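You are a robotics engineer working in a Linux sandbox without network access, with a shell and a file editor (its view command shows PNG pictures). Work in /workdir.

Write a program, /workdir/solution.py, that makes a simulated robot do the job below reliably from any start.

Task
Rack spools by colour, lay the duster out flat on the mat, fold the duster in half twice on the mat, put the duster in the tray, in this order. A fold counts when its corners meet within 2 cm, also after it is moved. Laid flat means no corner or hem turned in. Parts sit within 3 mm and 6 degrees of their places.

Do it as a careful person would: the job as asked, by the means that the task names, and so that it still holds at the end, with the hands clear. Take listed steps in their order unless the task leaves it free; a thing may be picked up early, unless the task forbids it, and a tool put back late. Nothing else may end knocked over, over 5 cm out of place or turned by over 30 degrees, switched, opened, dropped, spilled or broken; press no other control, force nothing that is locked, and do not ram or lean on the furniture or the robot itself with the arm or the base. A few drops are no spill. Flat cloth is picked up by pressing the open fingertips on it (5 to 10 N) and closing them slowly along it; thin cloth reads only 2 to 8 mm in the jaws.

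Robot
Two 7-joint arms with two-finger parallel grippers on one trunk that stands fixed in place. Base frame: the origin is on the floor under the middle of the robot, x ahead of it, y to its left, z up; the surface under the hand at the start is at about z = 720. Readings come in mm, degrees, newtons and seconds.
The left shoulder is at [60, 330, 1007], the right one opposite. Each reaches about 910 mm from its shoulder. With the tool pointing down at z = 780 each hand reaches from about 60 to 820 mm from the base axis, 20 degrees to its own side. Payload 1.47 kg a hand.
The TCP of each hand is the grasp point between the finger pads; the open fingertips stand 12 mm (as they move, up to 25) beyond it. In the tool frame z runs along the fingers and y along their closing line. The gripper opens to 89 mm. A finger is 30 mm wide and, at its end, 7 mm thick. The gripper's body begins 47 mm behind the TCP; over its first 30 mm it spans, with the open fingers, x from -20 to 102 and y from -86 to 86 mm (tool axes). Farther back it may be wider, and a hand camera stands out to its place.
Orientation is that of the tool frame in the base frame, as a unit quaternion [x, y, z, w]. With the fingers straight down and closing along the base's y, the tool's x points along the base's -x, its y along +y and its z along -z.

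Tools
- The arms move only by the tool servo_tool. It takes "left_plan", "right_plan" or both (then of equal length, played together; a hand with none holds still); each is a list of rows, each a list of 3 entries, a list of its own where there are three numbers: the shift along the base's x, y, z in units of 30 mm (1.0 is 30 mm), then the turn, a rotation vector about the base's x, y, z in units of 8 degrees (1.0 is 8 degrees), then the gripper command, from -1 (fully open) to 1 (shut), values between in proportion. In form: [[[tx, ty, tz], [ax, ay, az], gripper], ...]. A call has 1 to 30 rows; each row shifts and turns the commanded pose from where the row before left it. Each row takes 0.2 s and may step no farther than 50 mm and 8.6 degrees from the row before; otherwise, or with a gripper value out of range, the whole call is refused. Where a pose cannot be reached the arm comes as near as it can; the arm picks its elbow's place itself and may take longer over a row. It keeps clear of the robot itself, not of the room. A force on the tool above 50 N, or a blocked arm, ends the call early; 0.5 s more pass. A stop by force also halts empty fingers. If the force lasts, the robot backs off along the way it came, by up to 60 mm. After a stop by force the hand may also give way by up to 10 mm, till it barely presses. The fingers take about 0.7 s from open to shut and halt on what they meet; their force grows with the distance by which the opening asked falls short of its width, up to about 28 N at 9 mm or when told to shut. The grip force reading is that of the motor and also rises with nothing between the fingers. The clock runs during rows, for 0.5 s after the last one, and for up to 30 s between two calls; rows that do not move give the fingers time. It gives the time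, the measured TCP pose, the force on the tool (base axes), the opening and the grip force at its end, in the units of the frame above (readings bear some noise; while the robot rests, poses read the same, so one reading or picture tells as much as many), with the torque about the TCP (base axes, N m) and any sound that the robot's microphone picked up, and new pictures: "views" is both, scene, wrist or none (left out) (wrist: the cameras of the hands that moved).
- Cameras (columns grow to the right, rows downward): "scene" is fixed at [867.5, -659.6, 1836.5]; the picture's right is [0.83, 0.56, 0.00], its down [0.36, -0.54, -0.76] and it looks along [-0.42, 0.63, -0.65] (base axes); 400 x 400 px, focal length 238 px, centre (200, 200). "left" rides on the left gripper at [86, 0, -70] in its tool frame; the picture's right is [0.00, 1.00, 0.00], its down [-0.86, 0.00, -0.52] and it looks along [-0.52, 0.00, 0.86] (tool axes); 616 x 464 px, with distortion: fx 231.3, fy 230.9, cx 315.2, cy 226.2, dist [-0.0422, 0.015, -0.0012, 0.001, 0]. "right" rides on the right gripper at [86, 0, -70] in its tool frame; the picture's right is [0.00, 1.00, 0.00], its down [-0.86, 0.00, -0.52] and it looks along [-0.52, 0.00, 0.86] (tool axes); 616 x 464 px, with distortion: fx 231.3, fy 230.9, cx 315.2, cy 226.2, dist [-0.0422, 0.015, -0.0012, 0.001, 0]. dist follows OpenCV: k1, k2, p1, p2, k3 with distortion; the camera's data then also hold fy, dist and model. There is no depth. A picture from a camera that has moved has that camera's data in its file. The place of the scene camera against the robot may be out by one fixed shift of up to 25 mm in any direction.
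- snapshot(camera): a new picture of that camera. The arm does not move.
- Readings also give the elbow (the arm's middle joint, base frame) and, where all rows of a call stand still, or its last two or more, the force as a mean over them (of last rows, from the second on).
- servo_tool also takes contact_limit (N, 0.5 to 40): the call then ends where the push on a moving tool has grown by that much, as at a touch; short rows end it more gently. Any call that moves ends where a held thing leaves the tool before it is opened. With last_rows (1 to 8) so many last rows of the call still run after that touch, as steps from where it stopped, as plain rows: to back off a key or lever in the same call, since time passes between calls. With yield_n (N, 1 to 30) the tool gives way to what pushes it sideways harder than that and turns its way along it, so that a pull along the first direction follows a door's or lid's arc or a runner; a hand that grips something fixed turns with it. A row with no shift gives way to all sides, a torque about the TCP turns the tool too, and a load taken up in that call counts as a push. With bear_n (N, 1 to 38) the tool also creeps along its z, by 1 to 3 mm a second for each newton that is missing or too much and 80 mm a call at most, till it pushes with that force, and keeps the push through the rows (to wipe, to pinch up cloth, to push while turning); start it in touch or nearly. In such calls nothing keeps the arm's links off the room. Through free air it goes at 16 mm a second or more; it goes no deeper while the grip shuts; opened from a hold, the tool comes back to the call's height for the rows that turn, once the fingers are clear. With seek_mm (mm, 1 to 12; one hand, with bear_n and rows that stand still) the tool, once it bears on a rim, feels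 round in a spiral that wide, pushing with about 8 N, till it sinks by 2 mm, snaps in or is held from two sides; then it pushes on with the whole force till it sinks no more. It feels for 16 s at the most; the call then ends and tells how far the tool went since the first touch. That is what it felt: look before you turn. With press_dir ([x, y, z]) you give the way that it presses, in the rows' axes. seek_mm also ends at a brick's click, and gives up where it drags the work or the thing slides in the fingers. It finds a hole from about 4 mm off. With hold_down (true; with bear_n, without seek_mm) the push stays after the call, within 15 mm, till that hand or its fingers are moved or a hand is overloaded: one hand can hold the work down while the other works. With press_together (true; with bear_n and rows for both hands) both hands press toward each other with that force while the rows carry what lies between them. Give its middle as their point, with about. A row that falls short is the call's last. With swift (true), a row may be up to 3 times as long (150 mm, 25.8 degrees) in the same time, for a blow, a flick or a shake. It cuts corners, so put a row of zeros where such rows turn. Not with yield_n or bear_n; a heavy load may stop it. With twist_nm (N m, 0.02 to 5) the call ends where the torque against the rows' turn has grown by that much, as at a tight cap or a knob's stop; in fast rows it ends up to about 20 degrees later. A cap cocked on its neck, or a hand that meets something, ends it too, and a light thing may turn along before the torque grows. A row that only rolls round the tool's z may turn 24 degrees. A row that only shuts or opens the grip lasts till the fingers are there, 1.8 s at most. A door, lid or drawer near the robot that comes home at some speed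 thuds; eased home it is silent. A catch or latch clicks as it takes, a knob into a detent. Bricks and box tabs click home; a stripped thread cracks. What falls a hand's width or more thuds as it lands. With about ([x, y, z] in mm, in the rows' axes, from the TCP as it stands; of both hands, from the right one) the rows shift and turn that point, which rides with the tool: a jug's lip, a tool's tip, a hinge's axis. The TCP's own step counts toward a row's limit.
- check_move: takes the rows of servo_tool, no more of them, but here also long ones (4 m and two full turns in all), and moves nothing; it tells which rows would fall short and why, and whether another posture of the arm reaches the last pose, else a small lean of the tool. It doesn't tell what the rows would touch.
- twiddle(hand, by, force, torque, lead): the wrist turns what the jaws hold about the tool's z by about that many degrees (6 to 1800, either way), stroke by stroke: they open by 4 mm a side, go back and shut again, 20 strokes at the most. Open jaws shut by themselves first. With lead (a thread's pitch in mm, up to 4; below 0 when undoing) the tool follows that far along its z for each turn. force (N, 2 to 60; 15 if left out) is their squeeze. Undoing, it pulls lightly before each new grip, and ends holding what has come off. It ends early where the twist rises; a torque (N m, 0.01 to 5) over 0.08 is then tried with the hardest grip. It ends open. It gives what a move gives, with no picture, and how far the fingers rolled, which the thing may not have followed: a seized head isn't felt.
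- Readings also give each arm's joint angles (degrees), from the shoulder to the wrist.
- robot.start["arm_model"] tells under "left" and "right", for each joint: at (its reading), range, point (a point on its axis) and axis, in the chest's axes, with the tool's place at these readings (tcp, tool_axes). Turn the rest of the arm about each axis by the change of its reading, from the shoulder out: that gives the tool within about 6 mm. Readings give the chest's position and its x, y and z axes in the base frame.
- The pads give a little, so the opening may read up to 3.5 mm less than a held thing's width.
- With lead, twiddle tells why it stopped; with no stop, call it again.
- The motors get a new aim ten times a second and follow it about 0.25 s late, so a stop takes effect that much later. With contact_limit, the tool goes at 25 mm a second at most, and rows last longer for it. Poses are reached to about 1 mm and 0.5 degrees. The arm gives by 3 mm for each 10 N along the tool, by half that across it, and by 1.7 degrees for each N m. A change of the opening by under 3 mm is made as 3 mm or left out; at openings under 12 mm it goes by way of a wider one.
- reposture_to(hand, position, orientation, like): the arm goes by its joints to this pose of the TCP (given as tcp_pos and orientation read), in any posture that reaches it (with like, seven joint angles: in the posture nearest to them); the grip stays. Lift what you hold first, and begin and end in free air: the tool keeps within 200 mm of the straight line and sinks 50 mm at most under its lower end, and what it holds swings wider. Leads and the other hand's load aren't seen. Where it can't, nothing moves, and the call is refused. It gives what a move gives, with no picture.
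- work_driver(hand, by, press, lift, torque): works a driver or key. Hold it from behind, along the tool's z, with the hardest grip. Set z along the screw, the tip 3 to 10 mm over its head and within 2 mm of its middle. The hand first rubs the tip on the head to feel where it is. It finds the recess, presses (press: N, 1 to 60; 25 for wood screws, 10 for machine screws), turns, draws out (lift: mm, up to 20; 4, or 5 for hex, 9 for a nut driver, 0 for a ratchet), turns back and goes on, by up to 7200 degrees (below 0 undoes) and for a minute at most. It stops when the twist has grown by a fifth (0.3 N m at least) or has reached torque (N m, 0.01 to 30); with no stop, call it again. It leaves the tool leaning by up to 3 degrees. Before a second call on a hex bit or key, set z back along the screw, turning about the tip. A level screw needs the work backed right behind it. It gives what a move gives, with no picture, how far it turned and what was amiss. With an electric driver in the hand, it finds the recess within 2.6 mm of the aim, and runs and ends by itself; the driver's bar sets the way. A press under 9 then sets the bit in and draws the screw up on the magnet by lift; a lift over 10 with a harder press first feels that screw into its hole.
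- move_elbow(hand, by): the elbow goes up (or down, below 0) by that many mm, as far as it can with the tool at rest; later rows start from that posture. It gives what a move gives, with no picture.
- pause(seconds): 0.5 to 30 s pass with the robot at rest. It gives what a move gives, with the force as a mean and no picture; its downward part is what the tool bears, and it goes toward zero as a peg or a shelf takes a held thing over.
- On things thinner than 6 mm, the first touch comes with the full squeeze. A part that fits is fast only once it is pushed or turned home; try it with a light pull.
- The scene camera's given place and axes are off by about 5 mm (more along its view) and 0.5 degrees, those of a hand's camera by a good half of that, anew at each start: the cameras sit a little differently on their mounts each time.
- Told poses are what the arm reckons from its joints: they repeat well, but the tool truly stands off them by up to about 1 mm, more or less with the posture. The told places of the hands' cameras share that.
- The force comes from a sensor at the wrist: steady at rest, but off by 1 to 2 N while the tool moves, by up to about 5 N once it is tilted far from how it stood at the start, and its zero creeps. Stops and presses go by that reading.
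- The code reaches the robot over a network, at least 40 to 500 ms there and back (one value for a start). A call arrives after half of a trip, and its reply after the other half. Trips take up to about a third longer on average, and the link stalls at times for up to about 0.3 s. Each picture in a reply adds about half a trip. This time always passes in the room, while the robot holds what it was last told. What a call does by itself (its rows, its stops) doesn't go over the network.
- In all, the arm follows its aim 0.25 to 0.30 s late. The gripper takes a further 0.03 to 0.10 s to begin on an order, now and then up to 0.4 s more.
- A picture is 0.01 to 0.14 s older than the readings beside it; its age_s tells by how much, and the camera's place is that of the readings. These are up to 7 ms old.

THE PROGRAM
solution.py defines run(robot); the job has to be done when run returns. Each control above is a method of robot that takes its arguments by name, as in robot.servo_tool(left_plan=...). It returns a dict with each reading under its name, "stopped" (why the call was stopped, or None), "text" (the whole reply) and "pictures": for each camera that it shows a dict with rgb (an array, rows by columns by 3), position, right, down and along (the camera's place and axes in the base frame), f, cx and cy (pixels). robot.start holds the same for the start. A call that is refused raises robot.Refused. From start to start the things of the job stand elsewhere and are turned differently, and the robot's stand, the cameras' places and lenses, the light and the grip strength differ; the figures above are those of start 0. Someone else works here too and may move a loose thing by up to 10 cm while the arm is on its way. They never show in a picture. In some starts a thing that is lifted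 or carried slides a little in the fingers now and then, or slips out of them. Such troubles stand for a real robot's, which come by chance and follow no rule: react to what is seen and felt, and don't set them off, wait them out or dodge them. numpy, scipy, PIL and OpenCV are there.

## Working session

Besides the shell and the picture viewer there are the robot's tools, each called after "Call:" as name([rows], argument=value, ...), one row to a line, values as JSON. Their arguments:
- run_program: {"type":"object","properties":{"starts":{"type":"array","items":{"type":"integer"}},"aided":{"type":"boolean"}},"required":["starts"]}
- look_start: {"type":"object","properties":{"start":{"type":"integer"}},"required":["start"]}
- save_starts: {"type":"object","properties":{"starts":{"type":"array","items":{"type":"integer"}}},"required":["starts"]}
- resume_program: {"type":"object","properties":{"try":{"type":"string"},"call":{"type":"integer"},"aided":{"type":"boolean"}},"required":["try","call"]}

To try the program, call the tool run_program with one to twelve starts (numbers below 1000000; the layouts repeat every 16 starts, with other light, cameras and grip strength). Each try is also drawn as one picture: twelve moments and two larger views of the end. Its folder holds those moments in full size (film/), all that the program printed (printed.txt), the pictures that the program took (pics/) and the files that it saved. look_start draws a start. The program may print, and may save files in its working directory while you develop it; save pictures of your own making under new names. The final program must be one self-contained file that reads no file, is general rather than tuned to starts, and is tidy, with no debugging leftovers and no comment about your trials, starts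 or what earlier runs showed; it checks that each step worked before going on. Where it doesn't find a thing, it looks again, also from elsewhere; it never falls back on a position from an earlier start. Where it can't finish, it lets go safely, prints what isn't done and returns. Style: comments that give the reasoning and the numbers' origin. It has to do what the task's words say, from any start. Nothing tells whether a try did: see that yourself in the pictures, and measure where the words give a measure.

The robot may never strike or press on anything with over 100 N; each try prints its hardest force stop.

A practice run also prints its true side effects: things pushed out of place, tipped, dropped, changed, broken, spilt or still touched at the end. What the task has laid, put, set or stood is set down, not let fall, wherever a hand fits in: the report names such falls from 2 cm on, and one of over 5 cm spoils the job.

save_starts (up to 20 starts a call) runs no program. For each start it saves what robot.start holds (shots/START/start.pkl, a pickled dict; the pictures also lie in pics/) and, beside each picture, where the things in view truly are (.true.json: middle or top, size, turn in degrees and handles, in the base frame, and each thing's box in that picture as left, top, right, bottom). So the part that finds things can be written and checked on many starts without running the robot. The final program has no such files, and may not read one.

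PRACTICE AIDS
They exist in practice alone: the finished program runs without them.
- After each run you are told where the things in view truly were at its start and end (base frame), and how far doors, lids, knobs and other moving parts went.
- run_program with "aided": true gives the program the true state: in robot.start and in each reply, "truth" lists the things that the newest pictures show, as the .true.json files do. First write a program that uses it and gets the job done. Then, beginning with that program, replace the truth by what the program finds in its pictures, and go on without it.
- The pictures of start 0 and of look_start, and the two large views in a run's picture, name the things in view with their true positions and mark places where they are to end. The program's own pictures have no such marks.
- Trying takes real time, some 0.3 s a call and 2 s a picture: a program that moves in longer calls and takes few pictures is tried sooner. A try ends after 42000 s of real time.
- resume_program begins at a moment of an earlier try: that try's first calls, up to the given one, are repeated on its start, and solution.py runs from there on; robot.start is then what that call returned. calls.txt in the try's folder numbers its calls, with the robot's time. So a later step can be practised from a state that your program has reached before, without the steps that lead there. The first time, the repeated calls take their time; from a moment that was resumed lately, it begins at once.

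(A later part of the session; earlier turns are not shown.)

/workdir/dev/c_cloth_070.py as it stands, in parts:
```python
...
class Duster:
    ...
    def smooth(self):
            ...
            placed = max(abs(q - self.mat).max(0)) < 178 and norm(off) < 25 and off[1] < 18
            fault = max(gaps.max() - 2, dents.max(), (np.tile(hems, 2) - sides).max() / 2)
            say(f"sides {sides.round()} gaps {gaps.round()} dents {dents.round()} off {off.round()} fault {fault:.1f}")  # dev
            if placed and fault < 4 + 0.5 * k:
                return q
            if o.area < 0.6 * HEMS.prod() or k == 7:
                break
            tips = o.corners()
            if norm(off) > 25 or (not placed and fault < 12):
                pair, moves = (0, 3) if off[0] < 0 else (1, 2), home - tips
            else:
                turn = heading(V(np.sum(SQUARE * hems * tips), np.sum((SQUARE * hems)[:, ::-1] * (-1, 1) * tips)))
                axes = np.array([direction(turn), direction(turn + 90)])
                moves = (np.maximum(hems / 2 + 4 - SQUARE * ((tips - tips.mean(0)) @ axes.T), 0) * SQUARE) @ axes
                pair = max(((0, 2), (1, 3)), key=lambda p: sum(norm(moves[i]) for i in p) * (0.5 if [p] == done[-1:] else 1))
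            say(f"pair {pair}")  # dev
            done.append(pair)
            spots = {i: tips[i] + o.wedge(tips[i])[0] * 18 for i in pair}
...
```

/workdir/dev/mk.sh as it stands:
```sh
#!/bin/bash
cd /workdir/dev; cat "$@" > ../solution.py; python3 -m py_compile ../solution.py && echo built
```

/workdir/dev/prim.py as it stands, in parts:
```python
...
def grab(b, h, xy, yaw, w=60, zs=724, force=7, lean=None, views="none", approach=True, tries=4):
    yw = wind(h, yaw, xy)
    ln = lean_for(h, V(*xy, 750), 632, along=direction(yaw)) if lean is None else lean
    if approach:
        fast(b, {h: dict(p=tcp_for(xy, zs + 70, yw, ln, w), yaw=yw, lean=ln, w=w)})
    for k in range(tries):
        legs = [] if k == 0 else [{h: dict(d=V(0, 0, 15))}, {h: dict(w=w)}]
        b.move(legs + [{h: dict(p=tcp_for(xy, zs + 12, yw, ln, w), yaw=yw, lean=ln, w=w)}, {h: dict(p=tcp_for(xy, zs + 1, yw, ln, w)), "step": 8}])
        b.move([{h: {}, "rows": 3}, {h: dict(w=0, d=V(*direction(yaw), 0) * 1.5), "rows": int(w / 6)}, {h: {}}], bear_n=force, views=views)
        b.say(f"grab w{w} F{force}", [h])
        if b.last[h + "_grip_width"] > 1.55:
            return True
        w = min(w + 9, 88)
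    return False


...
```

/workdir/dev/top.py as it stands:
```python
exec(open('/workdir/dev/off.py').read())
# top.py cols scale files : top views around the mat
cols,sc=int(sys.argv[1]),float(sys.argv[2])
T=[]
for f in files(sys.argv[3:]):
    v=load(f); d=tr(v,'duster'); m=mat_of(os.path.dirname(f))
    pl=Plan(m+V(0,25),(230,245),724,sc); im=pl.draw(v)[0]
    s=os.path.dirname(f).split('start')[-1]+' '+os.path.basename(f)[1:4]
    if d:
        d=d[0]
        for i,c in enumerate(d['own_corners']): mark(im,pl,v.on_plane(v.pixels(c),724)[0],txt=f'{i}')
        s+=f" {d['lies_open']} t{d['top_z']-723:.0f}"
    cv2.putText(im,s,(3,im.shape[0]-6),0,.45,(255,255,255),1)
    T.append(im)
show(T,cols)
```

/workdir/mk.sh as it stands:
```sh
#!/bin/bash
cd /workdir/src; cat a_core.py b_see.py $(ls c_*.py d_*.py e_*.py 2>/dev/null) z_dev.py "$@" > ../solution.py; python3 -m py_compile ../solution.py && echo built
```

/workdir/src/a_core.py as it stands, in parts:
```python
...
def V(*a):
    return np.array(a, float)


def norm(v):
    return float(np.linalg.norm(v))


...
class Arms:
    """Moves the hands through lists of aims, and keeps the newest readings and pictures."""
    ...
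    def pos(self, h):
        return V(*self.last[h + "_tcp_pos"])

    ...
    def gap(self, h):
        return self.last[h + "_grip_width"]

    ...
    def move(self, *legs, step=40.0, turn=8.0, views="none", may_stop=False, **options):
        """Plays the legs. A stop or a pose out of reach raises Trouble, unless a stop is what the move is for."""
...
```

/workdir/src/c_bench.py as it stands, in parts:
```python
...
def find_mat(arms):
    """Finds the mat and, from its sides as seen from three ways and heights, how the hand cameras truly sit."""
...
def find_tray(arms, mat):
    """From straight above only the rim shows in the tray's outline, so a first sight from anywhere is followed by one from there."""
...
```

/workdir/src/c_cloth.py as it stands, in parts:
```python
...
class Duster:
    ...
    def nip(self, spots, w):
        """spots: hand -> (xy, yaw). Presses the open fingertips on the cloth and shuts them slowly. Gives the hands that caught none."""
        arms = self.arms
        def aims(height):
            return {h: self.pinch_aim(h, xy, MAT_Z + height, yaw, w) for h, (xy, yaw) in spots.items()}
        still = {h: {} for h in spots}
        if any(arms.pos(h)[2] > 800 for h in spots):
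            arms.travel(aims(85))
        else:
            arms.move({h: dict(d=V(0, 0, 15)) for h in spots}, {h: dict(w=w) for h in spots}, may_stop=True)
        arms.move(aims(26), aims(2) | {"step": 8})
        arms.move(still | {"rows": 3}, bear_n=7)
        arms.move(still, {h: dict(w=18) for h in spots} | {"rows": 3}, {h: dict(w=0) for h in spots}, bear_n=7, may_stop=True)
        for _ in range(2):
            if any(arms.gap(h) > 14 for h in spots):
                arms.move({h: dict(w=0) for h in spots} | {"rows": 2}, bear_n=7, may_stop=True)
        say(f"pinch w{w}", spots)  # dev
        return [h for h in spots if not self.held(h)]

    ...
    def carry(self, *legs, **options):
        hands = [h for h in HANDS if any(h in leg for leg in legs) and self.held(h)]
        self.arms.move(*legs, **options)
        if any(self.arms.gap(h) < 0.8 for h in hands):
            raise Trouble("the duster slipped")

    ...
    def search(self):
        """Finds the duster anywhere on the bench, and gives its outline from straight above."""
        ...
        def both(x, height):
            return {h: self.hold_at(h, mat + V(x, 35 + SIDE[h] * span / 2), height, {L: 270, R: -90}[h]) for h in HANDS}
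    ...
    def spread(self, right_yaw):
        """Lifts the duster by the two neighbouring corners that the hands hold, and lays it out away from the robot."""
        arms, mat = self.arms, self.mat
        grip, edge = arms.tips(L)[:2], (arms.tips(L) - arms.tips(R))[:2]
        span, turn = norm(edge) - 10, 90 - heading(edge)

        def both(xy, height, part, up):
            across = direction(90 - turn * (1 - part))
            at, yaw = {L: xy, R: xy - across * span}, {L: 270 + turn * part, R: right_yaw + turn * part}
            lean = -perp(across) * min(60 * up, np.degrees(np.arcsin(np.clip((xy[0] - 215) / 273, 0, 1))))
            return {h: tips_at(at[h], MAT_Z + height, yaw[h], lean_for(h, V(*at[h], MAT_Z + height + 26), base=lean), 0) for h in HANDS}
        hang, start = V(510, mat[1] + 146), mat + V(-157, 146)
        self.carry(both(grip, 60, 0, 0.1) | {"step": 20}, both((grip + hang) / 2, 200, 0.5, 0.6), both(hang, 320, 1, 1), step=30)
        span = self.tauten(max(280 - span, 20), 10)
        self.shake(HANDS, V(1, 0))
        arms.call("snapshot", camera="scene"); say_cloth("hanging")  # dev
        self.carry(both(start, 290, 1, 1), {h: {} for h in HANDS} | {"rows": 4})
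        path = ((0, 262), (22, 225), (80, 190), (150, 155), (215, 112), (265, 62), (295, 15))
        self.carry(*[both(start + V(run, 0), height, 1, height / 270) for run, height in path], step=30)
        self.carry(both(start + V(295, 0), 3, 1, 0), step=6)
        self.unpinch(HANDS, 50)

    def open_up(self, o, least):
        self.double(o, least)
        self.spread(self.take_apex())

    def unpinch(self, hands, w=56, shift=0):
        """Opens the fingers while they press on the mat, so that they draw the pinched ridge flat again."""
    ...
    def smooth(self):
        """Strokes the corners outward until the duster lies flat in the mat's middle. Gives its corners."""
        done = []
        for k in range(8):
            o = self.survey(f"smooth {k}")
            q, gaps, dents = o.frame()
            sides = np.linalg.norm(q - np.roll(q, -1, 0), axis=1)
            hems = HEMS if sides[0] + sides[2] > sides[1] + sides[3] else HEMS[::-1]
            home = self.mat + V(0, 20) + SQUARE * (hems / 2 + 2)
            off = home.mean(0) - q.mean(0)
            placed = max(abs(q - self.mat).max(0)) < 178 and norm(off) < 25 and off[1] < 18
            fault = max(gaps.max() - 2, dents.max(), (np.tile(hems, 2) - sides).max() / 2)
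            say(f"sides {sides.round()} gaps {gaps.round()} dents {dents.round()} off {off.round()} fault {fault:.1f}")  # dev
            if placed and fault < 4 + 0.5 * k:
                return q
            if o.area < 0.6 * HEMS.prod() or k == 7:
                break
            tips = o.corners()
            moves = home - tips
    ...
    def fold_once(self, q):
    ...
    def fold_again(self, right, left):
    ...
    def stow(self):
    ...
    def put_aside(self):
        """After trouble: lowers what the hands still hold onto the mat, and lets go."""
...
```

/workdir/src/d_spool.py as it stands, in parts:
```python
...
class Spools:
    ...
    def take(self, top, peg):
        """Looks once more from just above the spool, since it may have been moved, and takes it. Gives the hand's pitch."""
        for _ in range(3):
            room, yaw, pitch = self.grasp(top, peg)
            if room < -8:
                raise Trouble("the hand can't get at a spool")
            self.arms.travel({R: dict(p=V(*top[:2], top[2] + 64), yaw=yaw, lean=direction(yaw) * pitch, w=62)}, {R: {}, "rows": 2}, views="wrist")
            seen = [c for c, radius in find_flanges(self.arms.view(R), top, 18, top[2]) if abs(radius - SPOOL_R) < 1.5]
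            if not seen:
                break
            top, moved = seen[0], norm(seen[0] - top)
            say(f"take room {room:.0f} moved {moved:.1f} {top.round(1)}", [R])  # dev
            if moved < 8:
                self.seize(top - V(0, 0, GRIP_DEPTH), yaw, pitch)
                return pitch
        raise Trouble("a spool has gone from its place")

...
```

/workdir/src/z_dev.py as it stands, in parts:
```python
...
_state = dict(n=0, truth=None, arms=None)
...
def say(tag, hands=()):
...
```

```bash
cd /workdir && cp src/c_cloth.py dev/c_cloth_071.py && cp dev/c_cloth_070.py src/c_cloth.py && grep -n -B6 -A4 -i "force on" runs/071_start10/log.txt | cut -c1-260 | head -40; python3 dev/sm.py 070; cat dev/off.py
```

```text
4-[9 t=26] corner [488. 282.] out 56
5-[13 t=35] drag | l [514, 320, 745] y236 l0,0 F[-0.4, -0.7, 2.7] g0.0
6-[19 t=47] pinch w40 | l [504, 304, 745] y244 l0,-0 F[-0.6, -0.8, 7.8] g1.6
7-[24 t=69] trail area 22.7 open 0.32 top 751 [[529,174,745],[534,-51,723],[475,-218,732],[546,-57,724]]
8-[24 t=69] tip [ 479. -209.] angle 59 length 371
9-   ! 28 stopped in row 1 (right hand): the held thing left the tool; the commanded pose is now the measured one
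10:   ! 29 stops so far: 1, the hardest at 50 N stopped in row 1 (right hand): the force on the tool passed its limit at 50 N (the readings are from after the stop); the commanded pose is now the measured one
11-[29 t=77] pinch w56 | r [489, -189, 747] y-111 l-0,-0 F[-1.1, 0.2, 2.1] g2.4
12-   ! 30 stops so far: 1, the hardest at 50 N
13:   ! 31 stops so far: 1, the hardest at 50 N stopped in row 13 (left hand): the force on the tool changed by as much as was asked; the commanded pose now lies on the row's line, as far along as the tool got
14-[31 t=84] taut | l [520, 110, 999] y270 l-0,-0 F[-0.5, -2.5, 0.4] g1.6 | r [521, -287, 999] y-90 l0,0 F[0.0, 2.4, -0.3] g2.4
15-   ! 32 stops so far: 1, the hardest at 50 N
16-[32 t=84] span 399
17-   ! 33 stops so far: 1, the hardest at 50 N
--
21-   ! 37 stops so far: 1, the hardest at 50 N
22-   ! 38 stops so far: 1, the hardest at 50 N
23-[38 t=104] triangle area 36.5 open 0.49 top 749 [[466,112,746],[618,-116,731],[440,-286,737],[625,-89,724]]
24-   ! 39 stops so far: 1, the hardest at 50 N
25-   ! 40 stops so far: 1, the hardest at 50 N
26-   ! 41 stops so far: 1, the hardest at 50 N
27:   ! 42 stops so far: 1, the hardest at 50 N stopped in row 12 (right hand): the force on the tool changed by as much as was asked; the commanded pose now lies on the row's line, as far along as the tool got
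28-[42 t=111] drag | r [570, -13, 748] y-0 l0,0 F[0.2, 0.3, 0.3] g0.0
29-   ! 43 stops so far: 1, the hardest at 50 N
30-   ! 44 stops so far: 1, the hardest at 50 N
31-[44 t=114] drawn area 39.1 open 0.52 top 749 [[466,113,746],[618,-116,730],[528,-263,724],[654,-56,724]]
--
47-   ! 55 stops so far: 1, the hardest at 50 N
48-   ! 56 stops so far: 1, the hardest at 50 N
49-   ! 57 stops so far: 1, the hardest at 50 N
50-   ! 58 stops so far: 1, the hardest at 50 N
51-[58 t=149] pinch w45 | r [635, -43, 748] y-168 l0,0 F[0.1, -2.6, 6.4] g2.8
52-   ! 59 stops so far: 1, the hardest at 50 N
53:   ! 60 stops so far: 1, the hardest at 50 N stopped in row 7 (right hand): the force on the tool changed by as much as was asked; the commanded pose now lies on the row's line, as far along as the tool got
54-[60 t=156] taut | l [487, 33, 1070] y219 l60,-0 F[-0.4, -2.2, -0.3] g1.6 | r [484, -196, 1065] y-218 l60,1 F[0.8, 1.9, -0.8] g1.6
55-   ! 61 stops so far: 1, the hardest at 50 N
56-   ! 62 stops so far: 1, the hardest at 50 N
57-   ! 63 stops so far: 1, the hardest at 50 N
== 0:
  @10 .26 g2.1 len371 g2.4 span391 tri@38 adv57 g3.1 @61=.94/f32 p13 @67=.92/f35 p03 @73=.96/f24 p13 @79=.96/f22 p02 @85=.99/f19 p13 @91=.98/f18 p02 @97=.98/f15 p13 @103=.99/f15 X(duster does not come flat)
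== 1:
  @10 .31 g2.0 len356 g2.3 span396 tri@38 adv45 adv50 g2.7 @68=.65/f59 p03 @74=.95/f37 p13 @80=.99/f7 p02 @86=1.0/f4 FLAT
== 2:
  @9 .28 g1.9 len336 g2.6 span364 tri@37 adv16 adv65 g2.6 @66=.91/f39 p13 @72=.86/f44 p03 @78=.97/f13 p02 @84=.98/f12 p13 @90=.97/f5 FLAT
== 3:
  @10 .24 X(hand can't get at a corner)
  @19 .28 g2.5 len374 g2.5 span401 tri@48 adv55 g2.0 @72=.94/f25 p13 @78=.99/f3 FLAT
== 4:
  @10 .29 g2.4 len379 g3.2 span390 tri@38 adv55 g2.4 @61=.89/f40 p13 @67=.9/f40 p13 @73=.98/f3 FLAT
== 5:
  @9 .31 g2.0 len372 g2.0 span395 tri@37 adv56 g2.5 @60=.92/f49 p13 @66=.9/f42 p03 @72=.9/f43 p03 @78=.96/f49 p13 @84=.9/f41 p03 @90=.94/f46 p02 @96=.98/f38 p13 @102=1.0/f4 FLAT
== 8:
  @10 .29 g2.0 len380 g2.5 span395 tri@38 adv46 adv71 g2.5 @68=.92/f34 p13 @74=.93/f38 p03 @80=.97/f25 p13 @86=.95/f18 p02 @92=.98/f13 p13 @98=1.0/f16 p02 @104=.98/f15 p13 @110=.98/f17 X(duster does not come flat)
== 9:
  @10 .33 g2.5 len319 g9.9 span400 tri@38 adv47 adv65 g2.5 @68=.91/f22 p13 @74=.98/f13 p02 @80=.98/f21 p13 @86=.99/f14 p02 @92=.99/f15 p13 @98=.97/f8 p03 @104=.99/f9 p13 @110=1.0/f3 FLAT
== 10:
  @9 .27 g2.0 len374 g2.4 span399 tri@37 adv60 g2.4 @61=.94/f40 p13 @67=.98/f30 p02 @73=.98/f23 p13 @79=.99/f12 p02 @85=.99/f12 p13 @91=1.0/f11 p02 @97=1.0/f10 p13 @103=.99/f13 X(duster does not come flat)
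== 13:
  @10 .29 g1.9 len367 g3.2 span391 tri@38 adv53 g1.9 @61=.93/f49 p03 @67=.93/f40 p03 @73=.93/f48 p03 @79=.96/f39 p13 @85=.97/f37 p13 @91=.97/f37 p13 @97=.97/f32 p13 @103=.98/f22 X(duster does not come flat)
import json,pickle,glob,os,sys
for f in ['a_core.py','b_see.py']+sorted(os.path.basename(x) for x in glob.glob('/workdir/src/[cde]_*.py')): exec(open('/workdir/src/'+f).read())
def say(*a,**k): pass
def log(*a): pass
def say_cloth(*a,**k): pass
def load(path):
    path=path[:-4] if path.endswith('.png') else path
    d=json.load(open(path+'.json')); d['rgb']=cv2.imread(path+'.png')[:,:,::-1].copy()
    m=d.get('mount',np.zeros(6)); lg=os.path.dirname(path)+'/log.txt'
    if os.path.exists(lg) and 'scene' not in path:
        c=[l for l in open(lg) if l.startswith('calibration')]
        if c: m=np.array(eval(c[0][12:c[0].index(']')+1])[:12]).reshape(2,6)[int('right' in path)]
    v=View(d,m); v.truth=d.get('truth'); v.d=d; return v
def tr(v,name): return [t for t in (v.truth or []) if t['name']==name]
MATS=[(600,25),(550,-25),(650,-75),(500,-25),(500,25),(600,75),(550,225),(500,25),(600,25),(600,-25),(600,-125),(550,25),(600,-25),(550,75),(600,-75),(500,-25)]
def mat_of(run): return V(*MATS[int(run.rstrip('/').split('start')[-1].split('/')[0])%16])
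def show(tiles,cols,name='a'):
    H=max(t.shape[0] for t in tiles); W=max(t.shape[1] for t in tiles); T=[]
    for t in tiles:
        if t.ndim==2: t=np.dstack([t]*3)
        c=np.zeros((H,W,3),np.uint8); c[:t.shape[0],:t.shape[1]]=t; T.append(c)
    while len(T)%cols: T.append(np.zeros((H,W,3),np.uint8))
    cv2.imwrite(f'/workdir/dev/v/{name}.png',np.vstack([np.hstack(T[i:i+cols]) for i in range(0,len(T),cols)])[:,:,::-1])
def mark(im,pl,p,col=(255,0,0),txt=None,r=3):
    c=tuple(int(round(x)) for x in pl.cell(p)); cv2.circle(im,c,r,col,1)
    if txt is not None: cv2.putText(im,str(txt),(c[0]+4,c[1]-3),0,.4,col,1)
def files(args):
    """run_start:call[l|r],call.. -> newest picture at or before that call"""
    out=[]
    for a in args:
        if ':' not in a: out.append(a); continue
        r,cs=a.split(':'); r='/workdir/runs/'+r.replace('s','_start')
        for c in cs.split(','):
            cam={'r':'right','l':'left','s':'scene'}.get(c[-1],'left'); n=int(c.rstrip('lrs'))
            out.append([f for f in sorted(glob.glob(f'{r}/p*_{cam}.png')) if int(os.path.basename(f)[1:4])<=n][-1])
    return out
```

```bash
cd /workdir && python3 - <<'P'
import re
f='src/c_cloth.py'; s=open(f).read()
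old=s[s.index("        arms.move(still | {\"rows\": 3}, bear_n=7)\n"):s.index("        say(f\"pinch w{w}\", spots)")]
new='''        for _ in range(3):
            arms.move(still | {"rows": 3}, bear_n=7)
            arms.move(still, {h: dict(w=min(arms.asked[h], 18)) for h in spots} | {"rows": 3}, {h: dict(w=0) for h in spots}, bear_n=7, may_stop=True)
            if all(arms.gap(h) < 14 for h in spots):
                break
'''
s=s.replace(old,new)
old=s[s.index("        path = ((0, 262)"):s.index("        self.unpinch(HANDS, 50)")]
new='''        legs = []
        for run, height in ((0, 262), (22, 225), (80, 190), (150, 155), (215, 112), (265, 62), (295, 15)):
            up = height / 270
            legs.append(both(start + V(run, 0), height, 1, up) | {R: both(start + V(run * 0.92, 0), max(height, 50), 1, up)[R]})
        self.carry(*legs, step=30)
        self.carry({L: dict(z=arms.pos(L)[2] - 12), R: dict(d=V(-22, 22, -45)), "step": 9})
'''
s=s.replace(old,new)
old=s[s.index("            off = home.mean(0) - q.mean(0)"):s.index("            placed = max")]
s=s.replace(old,"            off = home.mean(0) - o.centre\n")
s=s.replace('''            if norm(off) > 25 or (not placed and fault < 12):
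''','''            if (norm(off) > 35 or (not placed and fault < 12)) and not {(0, 3), (1, 2)} & set(done[-1:]):
''')
open(f,'w').write(s)
P
cat > src/r6.py <<'P'


def run(robot):
    arms = Arms(robot)
    _state["arms"] = arms
    mat = find_mat(arms)
    cloth = Duster(arms, mat)
    cloth.tray = find_tray(arms, cloth.mat)
    for attempt in range(2):
        try:
            o = cloth.search()
            cloth.open_up(o, 355)
            q = cloth.smooth()
            say("FLAT")
            cloth.fold_again(*cloth.fold_once(q))
            cloth.stow()
            say("DUSTER done")
            break
        except Trouble as trouble:
            say("TROUBLE " + str(trouble), HANDS)
            cloth.put_aside()
            if o is None or "corner" not in str(trouble):
                break
P
./mk.sh r6.py
```

```text
built
```

Call:
run_program(starts=[0,1,2,3,4,5,6,7,8,10,13,14], aided=true)

```text
start 0: the program ran to its end; ended at 278 s after 99 calls; force stops 0; side effects: none; picture: runs/072_start0/film.png
truly, at the start (base frame, mm): spool middle [555.0, -374.0, 746.0], turned -101.0 degrees; spool middle [434.0, -334.0, 746.0], turned -98.0 degrees; spool middle [573.0, -455.0, 746.0], turned 7.0 degrees; spool middle [548.0, -297.0, 746.0], turned 128.0 degrees; spool middle [487.0, -427.0, 746.0], turned 179.0 degrees; spool middle [679.0, -333.0, 746.0], turned 95.0 degrees; duster middle [516.0, 349.0, 737.0], its own corners [[547.0, 467.0, 721.0], [516.0, 372.0, 720.0], [438.0, 277.0, 721.0], [550.0, 338.0, 721.0]], 26% lying open; mat top [600.0, 25.0, 723.0], turned -90.0 degrees; duster tray top [730.0, 350.0, 724.0], turned -90.0 degrees; spool rack middle [605.0, -205.0, 749.0], turned -90.0 degrees
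truly, at the end (base frame, mm): spool middle [555.0, -374.0, 746.0], turned -101.0 degrees; spool middle [434.0, -334.0, 746.0], turned -98.0 degrees; spool middle [573.0, -455.0, 746.0], turned 7.0 degrees; spool middle [548.0, -297.0, 746.0], turned 128.0 degrees; spool middle [487.0, -427.0, 746.0], turned 179.0 degrees; spool middle [679.0, -333.0, 746.0], turned 95.0 degrees; duster middle [721.0, 351.0, 730.0], its own corners [[671.0, 275.0, 733.0], [678.0, 274.0, 733.0], [678.0, 261.0, 726.0], [679.0, 265.0, 725.0]], 25% lying open; mat top [600.0, 25.0, 723.0], turned -90.0 degrees; duster tray top [730.0, 350.0, 724.0], turned -90.0 degrees; tray middle [730.0, 350.0, 731.0], turned -90.0 degrees; spool rack middle [605.0, -205.0, 749.0], turned -90.0 degrees; magnifying glass middle [785.0, 672.0, 729.0], turned -70.0 degrees; mug middle [915.0, 642.0, 767.0], turned -50.0 degrees

start 1: the program ran to its end; ended at 246 s after 104 calls; force stops 0; side effects: none; picture: runs/072_start1/film.png
truly, at the start (base frame, mm): spool middle [497.0, -447.0, 746.0], turned 165.0 degrees; spool middle [385.0, -355.0, 746.0], turned -16.0 degrees; spool middle [783.0, -370.0, 746.0], turned -13.0 degrees; spool middle [495.0, -372.0, 746.0], turned -16.0 degrees; spool middle [385.0, -494.0, 746.0], turned 31.0 degrees; spool middle [656.0, -367.0, 746.0], turned 25.0 degrees; duster middle [410.0, 348.0, 737.0], its own corners [[468.0, 441.0, 721.0], [402.0, 365.0, 721.0], [420.0, 306.0, 767.0], [471.0, 401.0, 721.0]], 31% lying open; mat top [550.0, -25.0, 723.0], turned -90.0 degrees; duster tray top [680.0, 300.0, 724.0], turned -90.0 degrees; spool rack middle [555.0, -255.0, 749.0], turned -90.0 degrees; tray middle [680.0, 300.0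, 731.0], turned -90.0 degrees
truly, at the end (base frame, mm): spool middle [497.0, -447.0, 746.0], turned 165.0 degrees; spool middle [385.0, -355.0, 746.0], turned -16.0 degrees; spool middle [783.0, -370.0, 746.0], turned -13.0 degrees; spool middle [495.0, -372.0, 746.0], turned -16.0 degrees; spool middle [385.0, -494.0, 746.0], turned 31.0 degrees; spool middle [656.0, -367.0, 746.0], turned 25.0 degrees; duster middle [552.0, -1.0, 724.0], its own corners [[706.0, 131.0, 728.0], [413.0, 144.0, 724.0], [396.0, -130.0, 724.0], [680.0, -131.0, 725.0]], 97% lying open; mat top [550.0, -25.0, 723.0], turned -90.0 degrees; duster tray top [680.0, 300.0, 724.0], turned -90.0 degrees; spool rack middle [555.0, -255.0, 749.0], turned -90.0 degrees; tray middle [680.0, 300.0, 731.0], turned -90.0 degrees

start 2: the program ran to its end; ended at 276 s after 108 calls; force stops 0; side effects: none; picture: runs/072_start2/film.png
truly, at the start (base frame, mm): spool middle [562.0, -565.0, 746.0], turned 124.0 degrees; spool middle [540.0, -404.0, 746.0], turned 77.0 degrees; spool middle [751.0, -514.0, 746.0], turned 25.0 degrees; spool middle [634.0, -402.0, 746.0], turned 117.0 degrees; spool middle [551.0, -484.0, 746.0], turned 31.0 degrees; spool middle [758.0, -404.0, 746.0], turned -158.0 degrees; duster middle [507.0, 302.0, 739.0], its own corners [[547.0, 394.0, 721.0], [494.0, 308.0, 721.0], [549.0, 285.0, 727.0], [549.0, 359.0, 721.0]], 28% lying open; mat top [650.0, -75.0, 723.0], turned -90.0 degrees; duster tray top [780.0, 250.0, 724.0], turned -90.0 degrees
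truly, at the end (base frame, mm): spool middle [562.0, -565.0, 746.0], turned 124.0 degrees; spool middle [540.0, -404.0, 746.0], turned 77.0 degrees; spool middle [751.0, -514.0, 746.0], turned 25.0 degrees; spool middle [634.0, -402.0, 746.0], turned 117.0 degrees; spool middle [551.0, -484.0, 746.0], turned 31.0 degrees; spool middle [758.0, -404.0, 746.0], turned -158.0 degrees; duster middle [653.0, -75.0, 724.0], its own corners [[805.0, 54.0, 732.0], [512.0, 69.0, 732.0], [501.0, -200.0, 724.0], [777.0, -212.0, 741.0]], 98% lying open; mat top [650.0, -75.0, 723.0], turned -90.0 degrees; duster tray top [780.0, 250.0, 724.0], turned -90.0 degrees; spool rack middle [655.0, -305.0, 749.0], turned -90.0 degrees; tray middle [780.0, 250.0, 731.0], turned -90.0 degrees

start 3: the program ran to its end; ended at 261 s after 95 calls; force stops 0; side effects: none; picture: runs/072_start3/film.png
truly, at the start (base frame, mm): spool middle [563.0, -403.0, 746.0], turned -93.0 degrees; spool middle [347.0, -368.0, 746.0], turned 15.0 degrees; spool middle [748.0, -323.0, 746.0], turned -6.0 degrees; spool middle [472.0, -347.0, 746.0], turned -165.0 degrees; spool middle [420.0, -489.0, 746.0], turned -128.0 degrees; spool middle [665.0, -339.0, 746.0], turned 116.0 degrees; duster middle [406.0, 361.0, 737.0], its own corners [[440.0, 469.0, 721.0], [406.0, 383.0, 720.0], [395.0, 326.0, 755.0], [460.0, 416.0, 721.0]], 24% lying open; mat top [500.0, -25.0, 723.0], turned -90.0 degrees; duster tray top [630.0, 300.0, 724.0], turned -90.0 degrees; tray middle [630.0, 300.0, 731.0], turned -90.0 degrees; blue shorts middle [504.0, -798.0, 740.0], its own corners (two of the hem, then the upper outer ends) [[566.0, -874.0, 751.0], [466.0, -805.0, 721.0],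 [569.0, -786.0, 722.0], [542.0, -893.0, 730.0]], the middle of its top edge [614.0, -854.0, 723.0], 25% lying open
truly, at the end (base frame, mm): spool middle [563.0, -403.0, 746.0], turned -93.0 degrees; spool middle [347.0, -368.0, 746.0], turned 15.0 degrees; spool middle [748.0, -323.0, 746.0], turned -6.0 degrees; spool middle [472.0, -347.0, 746.0], turned -165.0 degrees; spool middle [420.0, -489.0, 746.0], turned -128.0 degrees; spool middle [665.0, -339.0, 746.0], turned 116.0 degrees; duster middle [617.0, 310.0, 731.0], its own corners [[562.0, 239.0, 736.0], [565.0, 236.0, 734.0], [564.0, 226.0, 725.0], [562.0, 229.0, 725.0]], 25% lying open; mat top [500.0, -25.0, 723.0], turned -90.0 degrees; duster tray top [630.0, 300.0, 724.0], turned -90.0 degrees; tray middle [630.0, 300.0, 731.0], turned -90.0 degrees; spool rack middle [505.0, -255.0, 749.0], turned -90.0 degrees; magnifying glass middle [685.0, 622.0, 729.0], turned -70.0 degrees; mug middle [815.0, 592.0, 767.0], turned -50.0 degrees

start 4: the program ran to its end; ended at 465 s after 176 calls; force stops 0; side effects: none; picture: runs/072_start4/film.png
truly, at the start (base frame, mm): spool middle [510.0, -461.0, 746.0], turned 159.0 degrees; spool middle [386.0, -313.0, 746.0], turned -1.0 degrees; spool middle [672.0, -303.0, 746.0], turned -86.0 degrees; spool middle [484.0, -289.0, 746.0], turned 120.0 degrees; spool middle [366.0, -381.0, 746.0], turned 179.0 degrees; spool middle [589.0, -316.0, 746.0], turned 19.0 degrees; duster middle [408.0, 374.0, 735.0], its own corners [[455.0, 475.0, 721.0], [380.0, 384.0, 721.0], [398.0, 354.0, 762.0], [457.0, 437.0, 721.0]], 29% lying open; mat top [500.0, 25.0, 723.0], turned -90.0 degrees; duster tray top [630.0, 350.0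, 724.0], turned -90.0 degrees; spool rack middle [505.0, -205.0, 749.0], turned -90.0 degrees; tray middle [630.0, 350.0, 731.0], turned -90.0 degrees
truly, at the end (base frame, mm): spool middle [510.0, -461.0, 746.0], turned 159.0 degrees; spool middle [386.0, -313.0, 746.0], turned -1.0 degrees; spool middle [672.0, -303.0, 746.0], turned -86.0 degrees; spool middle [484.0, -289.0, 746.0], turned 120.0 degrees; spool middle [366.0, -381.0, 746.0], turned 179.0 degrees; spool middle [589.0, -316.0, 746.0], turned 19.0 degrees; duster middle [623.0, 344.0, 732.0], its own corners [[564.0, 289.0, 735.0], [569.0, 304.0, 726.0], [623.0, 240.0, 750.0], [567.0, 245.0, 729.0]], 30% lying open; mat top [500.0, 25.0, 723.0], turned -90.0 degrees; duster tray top [630.0, 350.0, 724.0], turned -90.0 degrees; tray middle [630.0, 350.0, 731.0], turned -90.0 degrees; spool rack middle [505.0, -205.0, 749.0], turned -90.0 degrees; magnifying glass middle [685.0, 672.0, 729.0], turned -70.0 degrees; mug middle [815.0, 642.0, 767.0], turned -50.0 degrees

start 5: the program ran to its end; ended at 316 s after 128 calls; force stops 0; side effects: none; picture: runs/072_start5/film.png
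truly, at the start (base frame, mm): spool middle [522.0, -315.0, 746.0], turned -111.0 degrees; spool middle [424.0, -279.0, 746.0], turned -122.0 degrees; spool middle [685.0, -358.0, 746.0], turned -49.0 degrees; spool middle [543.0, -240.0, 746.0], turned 153.0 degrees; spool middle [435.0, -370.0, 746.0], turned -135.0 degrees; spool middle [701.0, -268.0, 746.0], turned 61.0 degrees; duster middle [481.0, 428.0, 734.0], its own corners [[506.0, 545.0, 721.0], [475.0, 458.0, 720.0], [448.0, 404.0, 741.0], [557.0, 490.0, 721.0]], 31% lying open; mat top [600.0, 75.0, 723.0], turned -90.0 degrees; duster tray top [730.0, 400.0, 724.0], turned -90.0 degrees; spool rack middle [605.0, -155.0, 749.0], turned -90.0 degrees
truly, at the end (base frame, mm): spool middle [522.0, -315.0, 746.0], turned -111.0 degrees; spool middle [424.0, -279.0, 746.0], turned -122.0 degrees; spool middle [685.0, -358.0, 746.0], turned -49.0 degrees; spool middle [543.0, -240.0, 746.0], turned 153.0 degrees; spool middle [435.0, -370.0, 746.0], turned -135.0 degrees; spool middle [701.0, -268.0, 746.0], turned 61.0 degrees; duster middle [715.0, 407.0, 730.0], its own corners [[659.0, 337.0, 736.0], [661.0, 339.0, 732.0], [661.0, 323.0, 727.0], [660.0, 328.0, 725.0]], 25% lying open; mat top [600.0, 75.0, 723.0], turned -90.0 degrees; duster tray top [730.0, 400.0, 724.0], turned -90.0 degrees; tray middle [730.0, 400.0, 731.0], turned -90.0 degrees; spool rack middle [605.0, -155.0, 749.0], turned -90.0 degrees; magnifying glass middle [785.0, 722.0, 729.0], turned -70.0 degrees; mug middle [915.0, 692.0, 767.0], turned -50.0 degrees

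start 6: the program ran to its end; ended at 257 s after 110 calls; force stops 0; side effects: none; picture: runs/072_start6/film.png
truly, at the start (base frame, mm): spool middle [538.0, -297.0, 746.0], turned 76.0 degrees; spool middle [386.0, -131.0, 746.0], turned 117.0 degrees; spool middle [701.0, -138.0, 746.0], turned -4.0 degrees; spool middle [538.0, -93.0, 746.0], turned -4.0 degrees; spool middle [434.0, -238.0, 746.0], turned 172.0 degrees; spool middle [615.0, -104.0, 746.0], turned -5.0 degrees; duster middle [411.0, 517.0, 736.0], its own corners [[448.0, 635.0, 721.0], [405.0, 545.0, 721.0], [372.0, 500.0, 722.0], [468.0, 520.0, 721.0]], 27% lying open; mat top [550.0, 225.0, 723.0], turned -90.0 degrees; duster tray top [680.0, 550.0, 724.0], turned -90.0 degrees; spool rack middle [555.0, -5.0, 749.0], turned -90.0 degrees; tray middle [680.0, 550.0, 731.0], turned -90.0 degrees
truly, at the end (base frame, mm): spool middle [538.0, -297.0, 746.0], turned 76.0 degrees; spool middle [386.0, -131.0, 746.0], turned 117.0 degrees; spool middle [701.0, -138.0, 746.0], turned -4.0 degrees; spool middle [538.0, -93.0, 746.0], turned -4.0 degrees; spool middle [434.0, -238.0, 746.0], turned 172.0 degrees; spool middle [615.0, -104.0, 746.0], turned -5.0 degrees; duster middle [580.0, 218.0, 725.0], its own corners [[716.0, 348.0, 737.0], [439.0, 351.0, 733.0], [436.0, 96.0, 724.0], [670.0, 140.0, 723.0]], 87% lying open; mat top [550.0, 225.0, 723.0], turned -90.0 degrees; duster tray top [680.0, 550.0, 724.0], turned -90.0 degrees; spool rack middle [555.0, -5.0, 749.0], turned -90.0 degrees; tray middle [680.0, 550.0, 731.0], turned -90.0 degrees

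start 7: the program ran to its end; ended at 263 s after 100 calls; force stops 0; side effects: none; picture: runs/072_start7/film.png
truly, at the start (base frame, mm): spool middle [483.0, -452.0, 746.0], turned 108.0 degrees; spool middle [353.0, -293.0, 746.0], turned 57.0 degrees; spool middle [713.0, -294.0, 746.0], turned 6.0 degrees; spool middle [509.0, -341.0, 746.0], turned 80.0 degrees; spool middle [339.0, -384.0, 746.0], turned -34.0 degrees; spool middle [633.0, -335.0, 746.0], turned -97.0 degrees; duster middle [392.0, 336.0, 736.0], its own corners [[381.0, 451.0, 721.0], [368.0, 342.0, 721.0], [392.0, 291.0, 771.0], [406.0, 389.0, 721.0]], 31% lying open; mat top [500.0, 25.0, 723.0], turned -90.0 degrees; duster tray top [630.0, 350.0, 724.0], turned -90.0 degrees; spool rack middle [505.0, -205.0, 749.0], turned -90.0 degrees; tray middle [630.0, 350.0, 731.0], turned -90.0 degrees
truly, at the end (base frame, mm): spool middle [483.0, -452.0, 746.0], turned 108.0 degrees; spool middle [353.0, -293.0, 746.0], turned 57.0 degrees; spool middle [713.0, -294.0, 746.0], turned 6.0 degrees; spool middle [509.0, -341.0, 746.0], turned 80.0 degrees; spool middle [339.0, -384.0, 746.0], turned -34.0 degrees; spool middle [633.0, -335.0, 746.0], turned -97.0 degrees; duster middle [612.0, 363.0, 731.0], its own corners [[550.0, 300.0, 735.0], [553.0, 297.0, 728.0], [543.0, 297.0, 725.0], [534.0, 300.0, 725.0]], 25% lying open; mat top [500.0, 25.0, 723.0], turned -90.0 degrees; duster tray top [630.0, 350.0, 724.0], turned -90.0 degrees; tray middle [630.0, 350.0, 731.0], turned -90.0 degrees; spool rack middle [505.0, -205.0, 749.0], turned -90.0 degrees; magnifying glass middle [685.0, 672.0, 729.0], turned -70.0 degrees; mug middle [815.0, 642.0, 767.0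], turned -50.0 degrees

start 8: the program ran to its end; ended at 267 s after 94 calls; force stops 0; side effects: none; picture: runs/072_start8/film.png
truly, at the start (base frame, mm): spool middle [644.0, -417.0, 746.0], turned -157.0 degrees; spool middle [454.0, -283.0, 746.0], turned 86.0 degrees; spool middle [756.0, -411.0, 746.0], turned -52.0 degrees; spool middle [586.0, -322.0, 746.0], turned -12.0 degrees; spool middle [454.0, -362.0, 746.0], turned -89.0 degrees; spool middle [745.0, -305.0, 746.0], turned 12.0 degrees; duster middle [458.0, 367.0, 737.0], its own corners [[512.0, 455.0, 721.0], [474.0, 385.0, 721.0], [469.0, 346.0, 742.0], [512.0, 395.0, 721.0]], 29% lying open; mat top [600.0, 25.0, 723.0], turned -90.0 degrees; duster tray top [730.0, 350.0, 724.0], turned -90.0 degrees; spool rack middle [605.0, -205.0, 749.0], turned -90.0 degrees; tray middle [730.0, 350.0, 731.0], turned -90.0 degrees
truly, at the end (base frame, mm): spool middle [644.0, -417.0, 746.0], turned -157.0 degrees; spool middle [454.0, -283.0, 746.0], turned 86.0 degrees; spool middle [756.0, -411.0, 746.0], turned -52.0 degrees; spool middle [586.0, -322.0, 746.0], turned -12.0 degrees; spool middle [454.0, -362.0, 746.0], turned -89.0 degrees; spool middle [745.0, -305.0, 746.0], turned 12.0 degrees; duster middle [719.0, 356.0, 730.0], its own corners [[661.0, 291.0, 736.0], [669.0, 288.0, 731.0], [669.0, 268.0, 728.0], [669.0, 269.0, 727.0]], 26% lying open; mat top [600.0, 25.0, 723.0], turned -90.0 degrees; duster tray top [730.0, 350.0, 724.0], turned -90.0 degrees; tray middle [730.0, 350.0, 731.0], turned -90.0 degrees; spool rack middle [605.0, -205.0, 749.0], turned -90.0 degrees; magnifying glass middle [785.0, 672.0, 729.0], turned -70.0 degrees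; mug middle [915.0, 642.0, 767.0], turned -50.0 degrees

start 10: the program ran to its end; ended at 247 s after 89 calls; force stops 0; side effects: none; picture: runs/072_start10/film.png
truly, at the start (base frame, mm): spool middle [609.0, -655.0, 746.0], turned 136.0 degrees; spool middle [555.0, -522.0, 746.0], turned 24.0 degrees; spool middle [749.0, -522.0, 746.0], turned -54.0 degrees; spool middle [621.0, -441.0, 746.0], turned -47.0 degrees; spool middle [431.0, -492.0, 746.0], turned 68.0 degrees; spool middle [746.0, -436.0, 746.0], turned -6.0 degrees; duster middle [477.0, 170.0, 737.0], its own corners [[490.0, 282.0, 721.0], [451.0, 180.0, 721.0], [462.0, 145.0, 766.0], [538.0, 214.0, 721.0]], 27% lying open; mat top [600.0, -125.0, 723.0], turned -90.0 degrees; duster tray top [730.0, 200.0, 724.0], turned -90.0 degrees; spool rack middle [605.0, -355.0, 749.0], turned -90.0 degrees; tray middle [730.0, 200.0, 731.0], turned -90.0 degrees
truly, at the end (base frame, mm): spool middle [609.0, -655.0, 746.0], turned 136.0 degrees; spool middle [555.0, -522.0, 746.0], turned 24.0 degrees; spool middle [749.0, -522.0, 746.0], turned -54.0 degrees; spool middle [621.0, -441.0, 746.0], turned -47.0 degrees; spool middle [431.0, -492.0, 746.0], turned 68.0 degrees; spool middle [746.0, -436.0, 746.0], turned -6.0 degrees; duster middle [575.0, -170.0, 729.0], its own corners [[505.0, -241.0, 732.0], [508.0, -234.0, 728.0], [547.0, -258.0, 724.0], [515.0, -227.0, 724.0]], 27% lying open; mat top [600.0, -125.0, 723.0], turned -90.0 degrees; duster tray top [730.0, 200.0, 724.0], turned -90.0 degrees; spool rack middle [605.0, -355.0, 749.0], turned -90.0 degrees; tray middle [730.0, 200.0, 731.0], turned -90.0 degrees

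start 13: the program ran to its end; ended at 284 s after 99 calls; force stops 0; side effects: none; picture: runs/072_start13/film.png
truly, at the start (base frame, mm): spool middle [540.0, -363.0, 746.0], turned 7.0 degrees; spool middle [358.0, -316.0, 746.0], turned 118.0 degrees; spool middle [572.0, -438.0, 746.0], turned -66.0 degrees; spool middle [498.0, -274.0, 746.0], turned -142.0 degrees; spool middle [447.0, -437.0, 746.0], turned -47.0 degrees; spool middle [586.0, -250.0, 746.0], turned 7.0 degrees; duster middle [414.0, 389.0, 736.0], its own corners [[478.0, 479.0, 721.0], [427.0, 399.0, 721.0], [417.0, 363.0, 734.0], [473.0, 433.0, 721.0]], 29% lying open; mat top [550.0, 75.0, 723.0], turned -90.0 degrees; duster tray top [680.0, 400.0, 724.0], turned -90.0 degrees; spool rack middle [555.0, -155.0, 749.0], turned -90.0 degrees; tray middle [680.0, 400.0, 731.0], turned -90.0 degrees
truly, at the end (base frame, mm): spool middle [540.0, -363.0, 746.0], turned 7.0 degrees; spool middle [358.0, -316.0, 746.0], turned 118.0 degrees; spool middle [572.0, -438.0, 746.0], turned -66.0 degrees; spool middle [498.0, -274.0, 746.0], turned -142.0 degrees; spool middle [447.0, -437.0, 746.0], turned -47.0 degrees; spool middle [586.0, -250.0, 746.0], turned 7.0 degrees; duster middle [672.0, 403.0, 730.0], its own corners [[616.0, 331.0, 737.0], [624.0, 328.0, 732.0], [620.0, 319.0, 725.0], [616.0, 325.0, 725.0]], 25% lying open; mat top [550.0, 75.0, 723.0], turned -90.0 degrees; duster tray top [680.0, 400.0, 724.0], turned -90.0 degrees; tray middle [680.0, 400.0, 731.0], turned -90.0 degrees; spool rack middle [555.0, -155.0, 749.0], turned -90.0 degrees; magnifying glass middle [735.0, 722.0, 729.0], turned -70.0 degrees; mug middle [865.0, 692.0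, 767.0], turned -50.0 degrees

start 14: the program ran to its end; ended at 254 s after 109 calls; force stops 0; side effects: none; picture: runs/072_start14/film.png
truly, at the start (base frame, mm): spool middle [627.0, -548.0, 746.0], turned 79.0 degrees; spool middle [446.0, -415.0, 746.0], turned 162.0 degrees; spool middle [702.0, -487.0, 746.0], turned 165.0 degrees; spool middle [541.0, -431.0, 746.0], turned -19.0 degrees; spool middle [522.0, -529.0, 746.0], turned -68.0 degrees; spool middle [669.0, -396.0, 746.0], turned 56.0 degrees; duster middle [467.0, 296.0, 738.0], its own corners [[511.0, 394.0, 721.0], [449.0, 295.0, 721.0], [495.0, 272.0, 721.0], [494.0, 350.0, 722.0]], 27% lying open; mat top [600.0, -75.0, 723.0], turned -90.0 degrees; duster tray top [730.0, 250.0, 724.0], turned -90.0 degrees; spool rack middle [605.0, -305.0, 749.0], turned -90.0 degrees
truly, at the end (base frame, mm): spool middle [627.0, -548.0, 746.0], turned 79.0 degrees; spool middle [446.0, -415.0, 746.0], turned 162.0 degrees; spool middle [702.0, -487.0, 746.0], turned 165.0 degrees; spool middle [541.0, -431.0, 746.0], turned -19.0 degrees; spool middle [522.0, -529.0, 746.0], turned -68.0 degrees; spool middle [669.0, -396.0, 746.0], turned 56.0 degrees; duster middle [598.0, -39.0, 724.0], its own corners [[751.0, 92.0, 724.0], [464.0, 103.0, 737.0], [442.0, -169.0, 724.0], [737.0, -182.0, 735.0]], 100% lying open; mat top [600.0, -75.0, 723.0], turned -90.0 degrees; duster tray top [730.0, 250.0, 724.0], turned -90.0 degrees; spool rack middle [605.0, -305.0, 749.0], turned -90.0 degrees; tray middle [730.0, 250.0, 731.0], turned -90.0 degrees
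```

```bash
cd /workdir && cp src/c_cloth.py dev/c_cloth_072.py; python3 dev/sm.py 072; python3 dev/top.py 4 1.3 072s1:200r 072s2:200r 072s6:200r 072s14:200r 072s1:200l 072s2:200l 072s6:200l 072s14:200l
```

```text
== 0:
  @10 .26 g2.1 len371 g2.1 span394 tri@38 adv31 adv47 g2.1 @67=.92/f34 p13 @73=1.0/f2 FLAT g2.4/3.1 F1@81 pk@88=11 g2.8 pk@99=17 DUSTER done
== 1:
  @10 .31 g2.0 len377 g2.7 span397 tri@38 adv57 g2.0 @62=.91/f39 p13 @68=.98/f27 p02 @74=.98/f27 p13 @80=.97/f30 p02 @86=.96/f27 p13 @92=.98/f23 p02 @98=.97/f18 p13 @104=.97/f19 X(duster does not come flat)
== 2:
  @9 .28 g2.6 len355 g2.6 span383 tri@37 adv47 adv52 g3.8 @66=.72/f78 p13 @72=.88/f52 p02 @78=.93/f44 p13 @84=.86/f47 p03 @90=.94/f33 p13 @96=.93/f12 p02 @102=.97/f11 p03 @108=.98/f13 X(duster does not come flat)
== 3:
  @10 .24 g2.5 len360 g2.8 span394 tri@39 adv57 g2.0 @63=.91/f46 p13 @69=1.0/f2 FLAT g2.5/2.5 F1@77 pk@84=12 g2.5 pk@95=17 DUSTER done
== 4:
  @10 .29 g2.0 len325 g13.3 span343 X(hands do not hold two corners)
  @44 .48 g2.4 len333 g2.7 span370 tri@73 adv31 adv35 adv40 g2.0 @109=.65/f50 p13 @115=.78/f41 p02 @121=.82/f47 p13 @127=.89/f23 p02 @133=.9/f20 p13 @139=.95/f15 p13 @145=.95/f12 p02 @151=.96/f6 FLAT g2.0/8.0 F1@159 pk@166=83 g10.0 pk@176=87 X(duster is not folded in four)
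== 5:
  @9 .31 g2.0 len379 g2.5 span389 tri@37 adv62 g2.5 @60=.87/f53 p13 @66=.88/f53 p13 @72=.98/f54 p02 @78=.99/f30 p13 @84=.99/f40 p13 @90=.97/f48 p02 @96=.99/f45 p13 @102=.99/f2 FLAT g2.5/2.5 F1@110 pk@117=25 g4.0 pk@128=17 DUSTER done
== 6:
  @9 .27 g2.0 len355 g6.8 span371 tri@39 adv45 adv69 g1.6 @68=.89/f45 p13 @74=.89/f43 p13 @80=.89/f43 p13 @86=.85/f58 p02 @92=.92/f49 p13 @98=.85/f61 p02 @104=.88/f55 p13 @110=.87/f58 X(duster does not come flat)
== 7:
  @9 .31 g2.0 len355 g3.6 span381 tri@38 adv50 adv57 g3.6 @68=.83/f48 p13 @74=.98/f4 FLAT g2.3/2.3 F1@82 pk@89=12 g6.3 pk@100=19 DUSTER done
== 8:
  @10 .29 g2.0 len381 g2.5 span397 tri@38 adv61 g2.0 @62=.88/f49 p13 @68=.99/f3 FLAT g2.0/2.5 F1@76 pk@83=11 g6.7 pk@94=26 DUSTER done
== 10:
  @9 .27 g1.6 len348 g2.8 span373 tri@37 adv45 adv76 g2.4 @67=.9/f53 p13 @73=.99/f4 FLAT g2.4/2.4 F1@81 pk@89=46 X(duster does not go into tray)
== 13:
  @10 .29 g1.9 len366 g2.7 span390 tri@38 adv56 g1.9 @61=.87/f70 p13 @67=.88/f39 p13 @73=.99/f4 FLAT g2.4/2.4 F1@81 pk@88=16 g3.2 pk@99=17 DUSTER done
== 14:
  @10 .27 g2.0 len377 g9.9 span399 tri@38 adv45 adv81 g2.4 @67=.91/f51 p13 @73=.94/f35 p02 @79=.96/f27 p13 @85=.98/f16 p02 @91=.99/f15 p13 @97=1.0/f4 p12 @103=1.0/f3 p02 @109=1.0/f3 X(duster does not come flat)
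```

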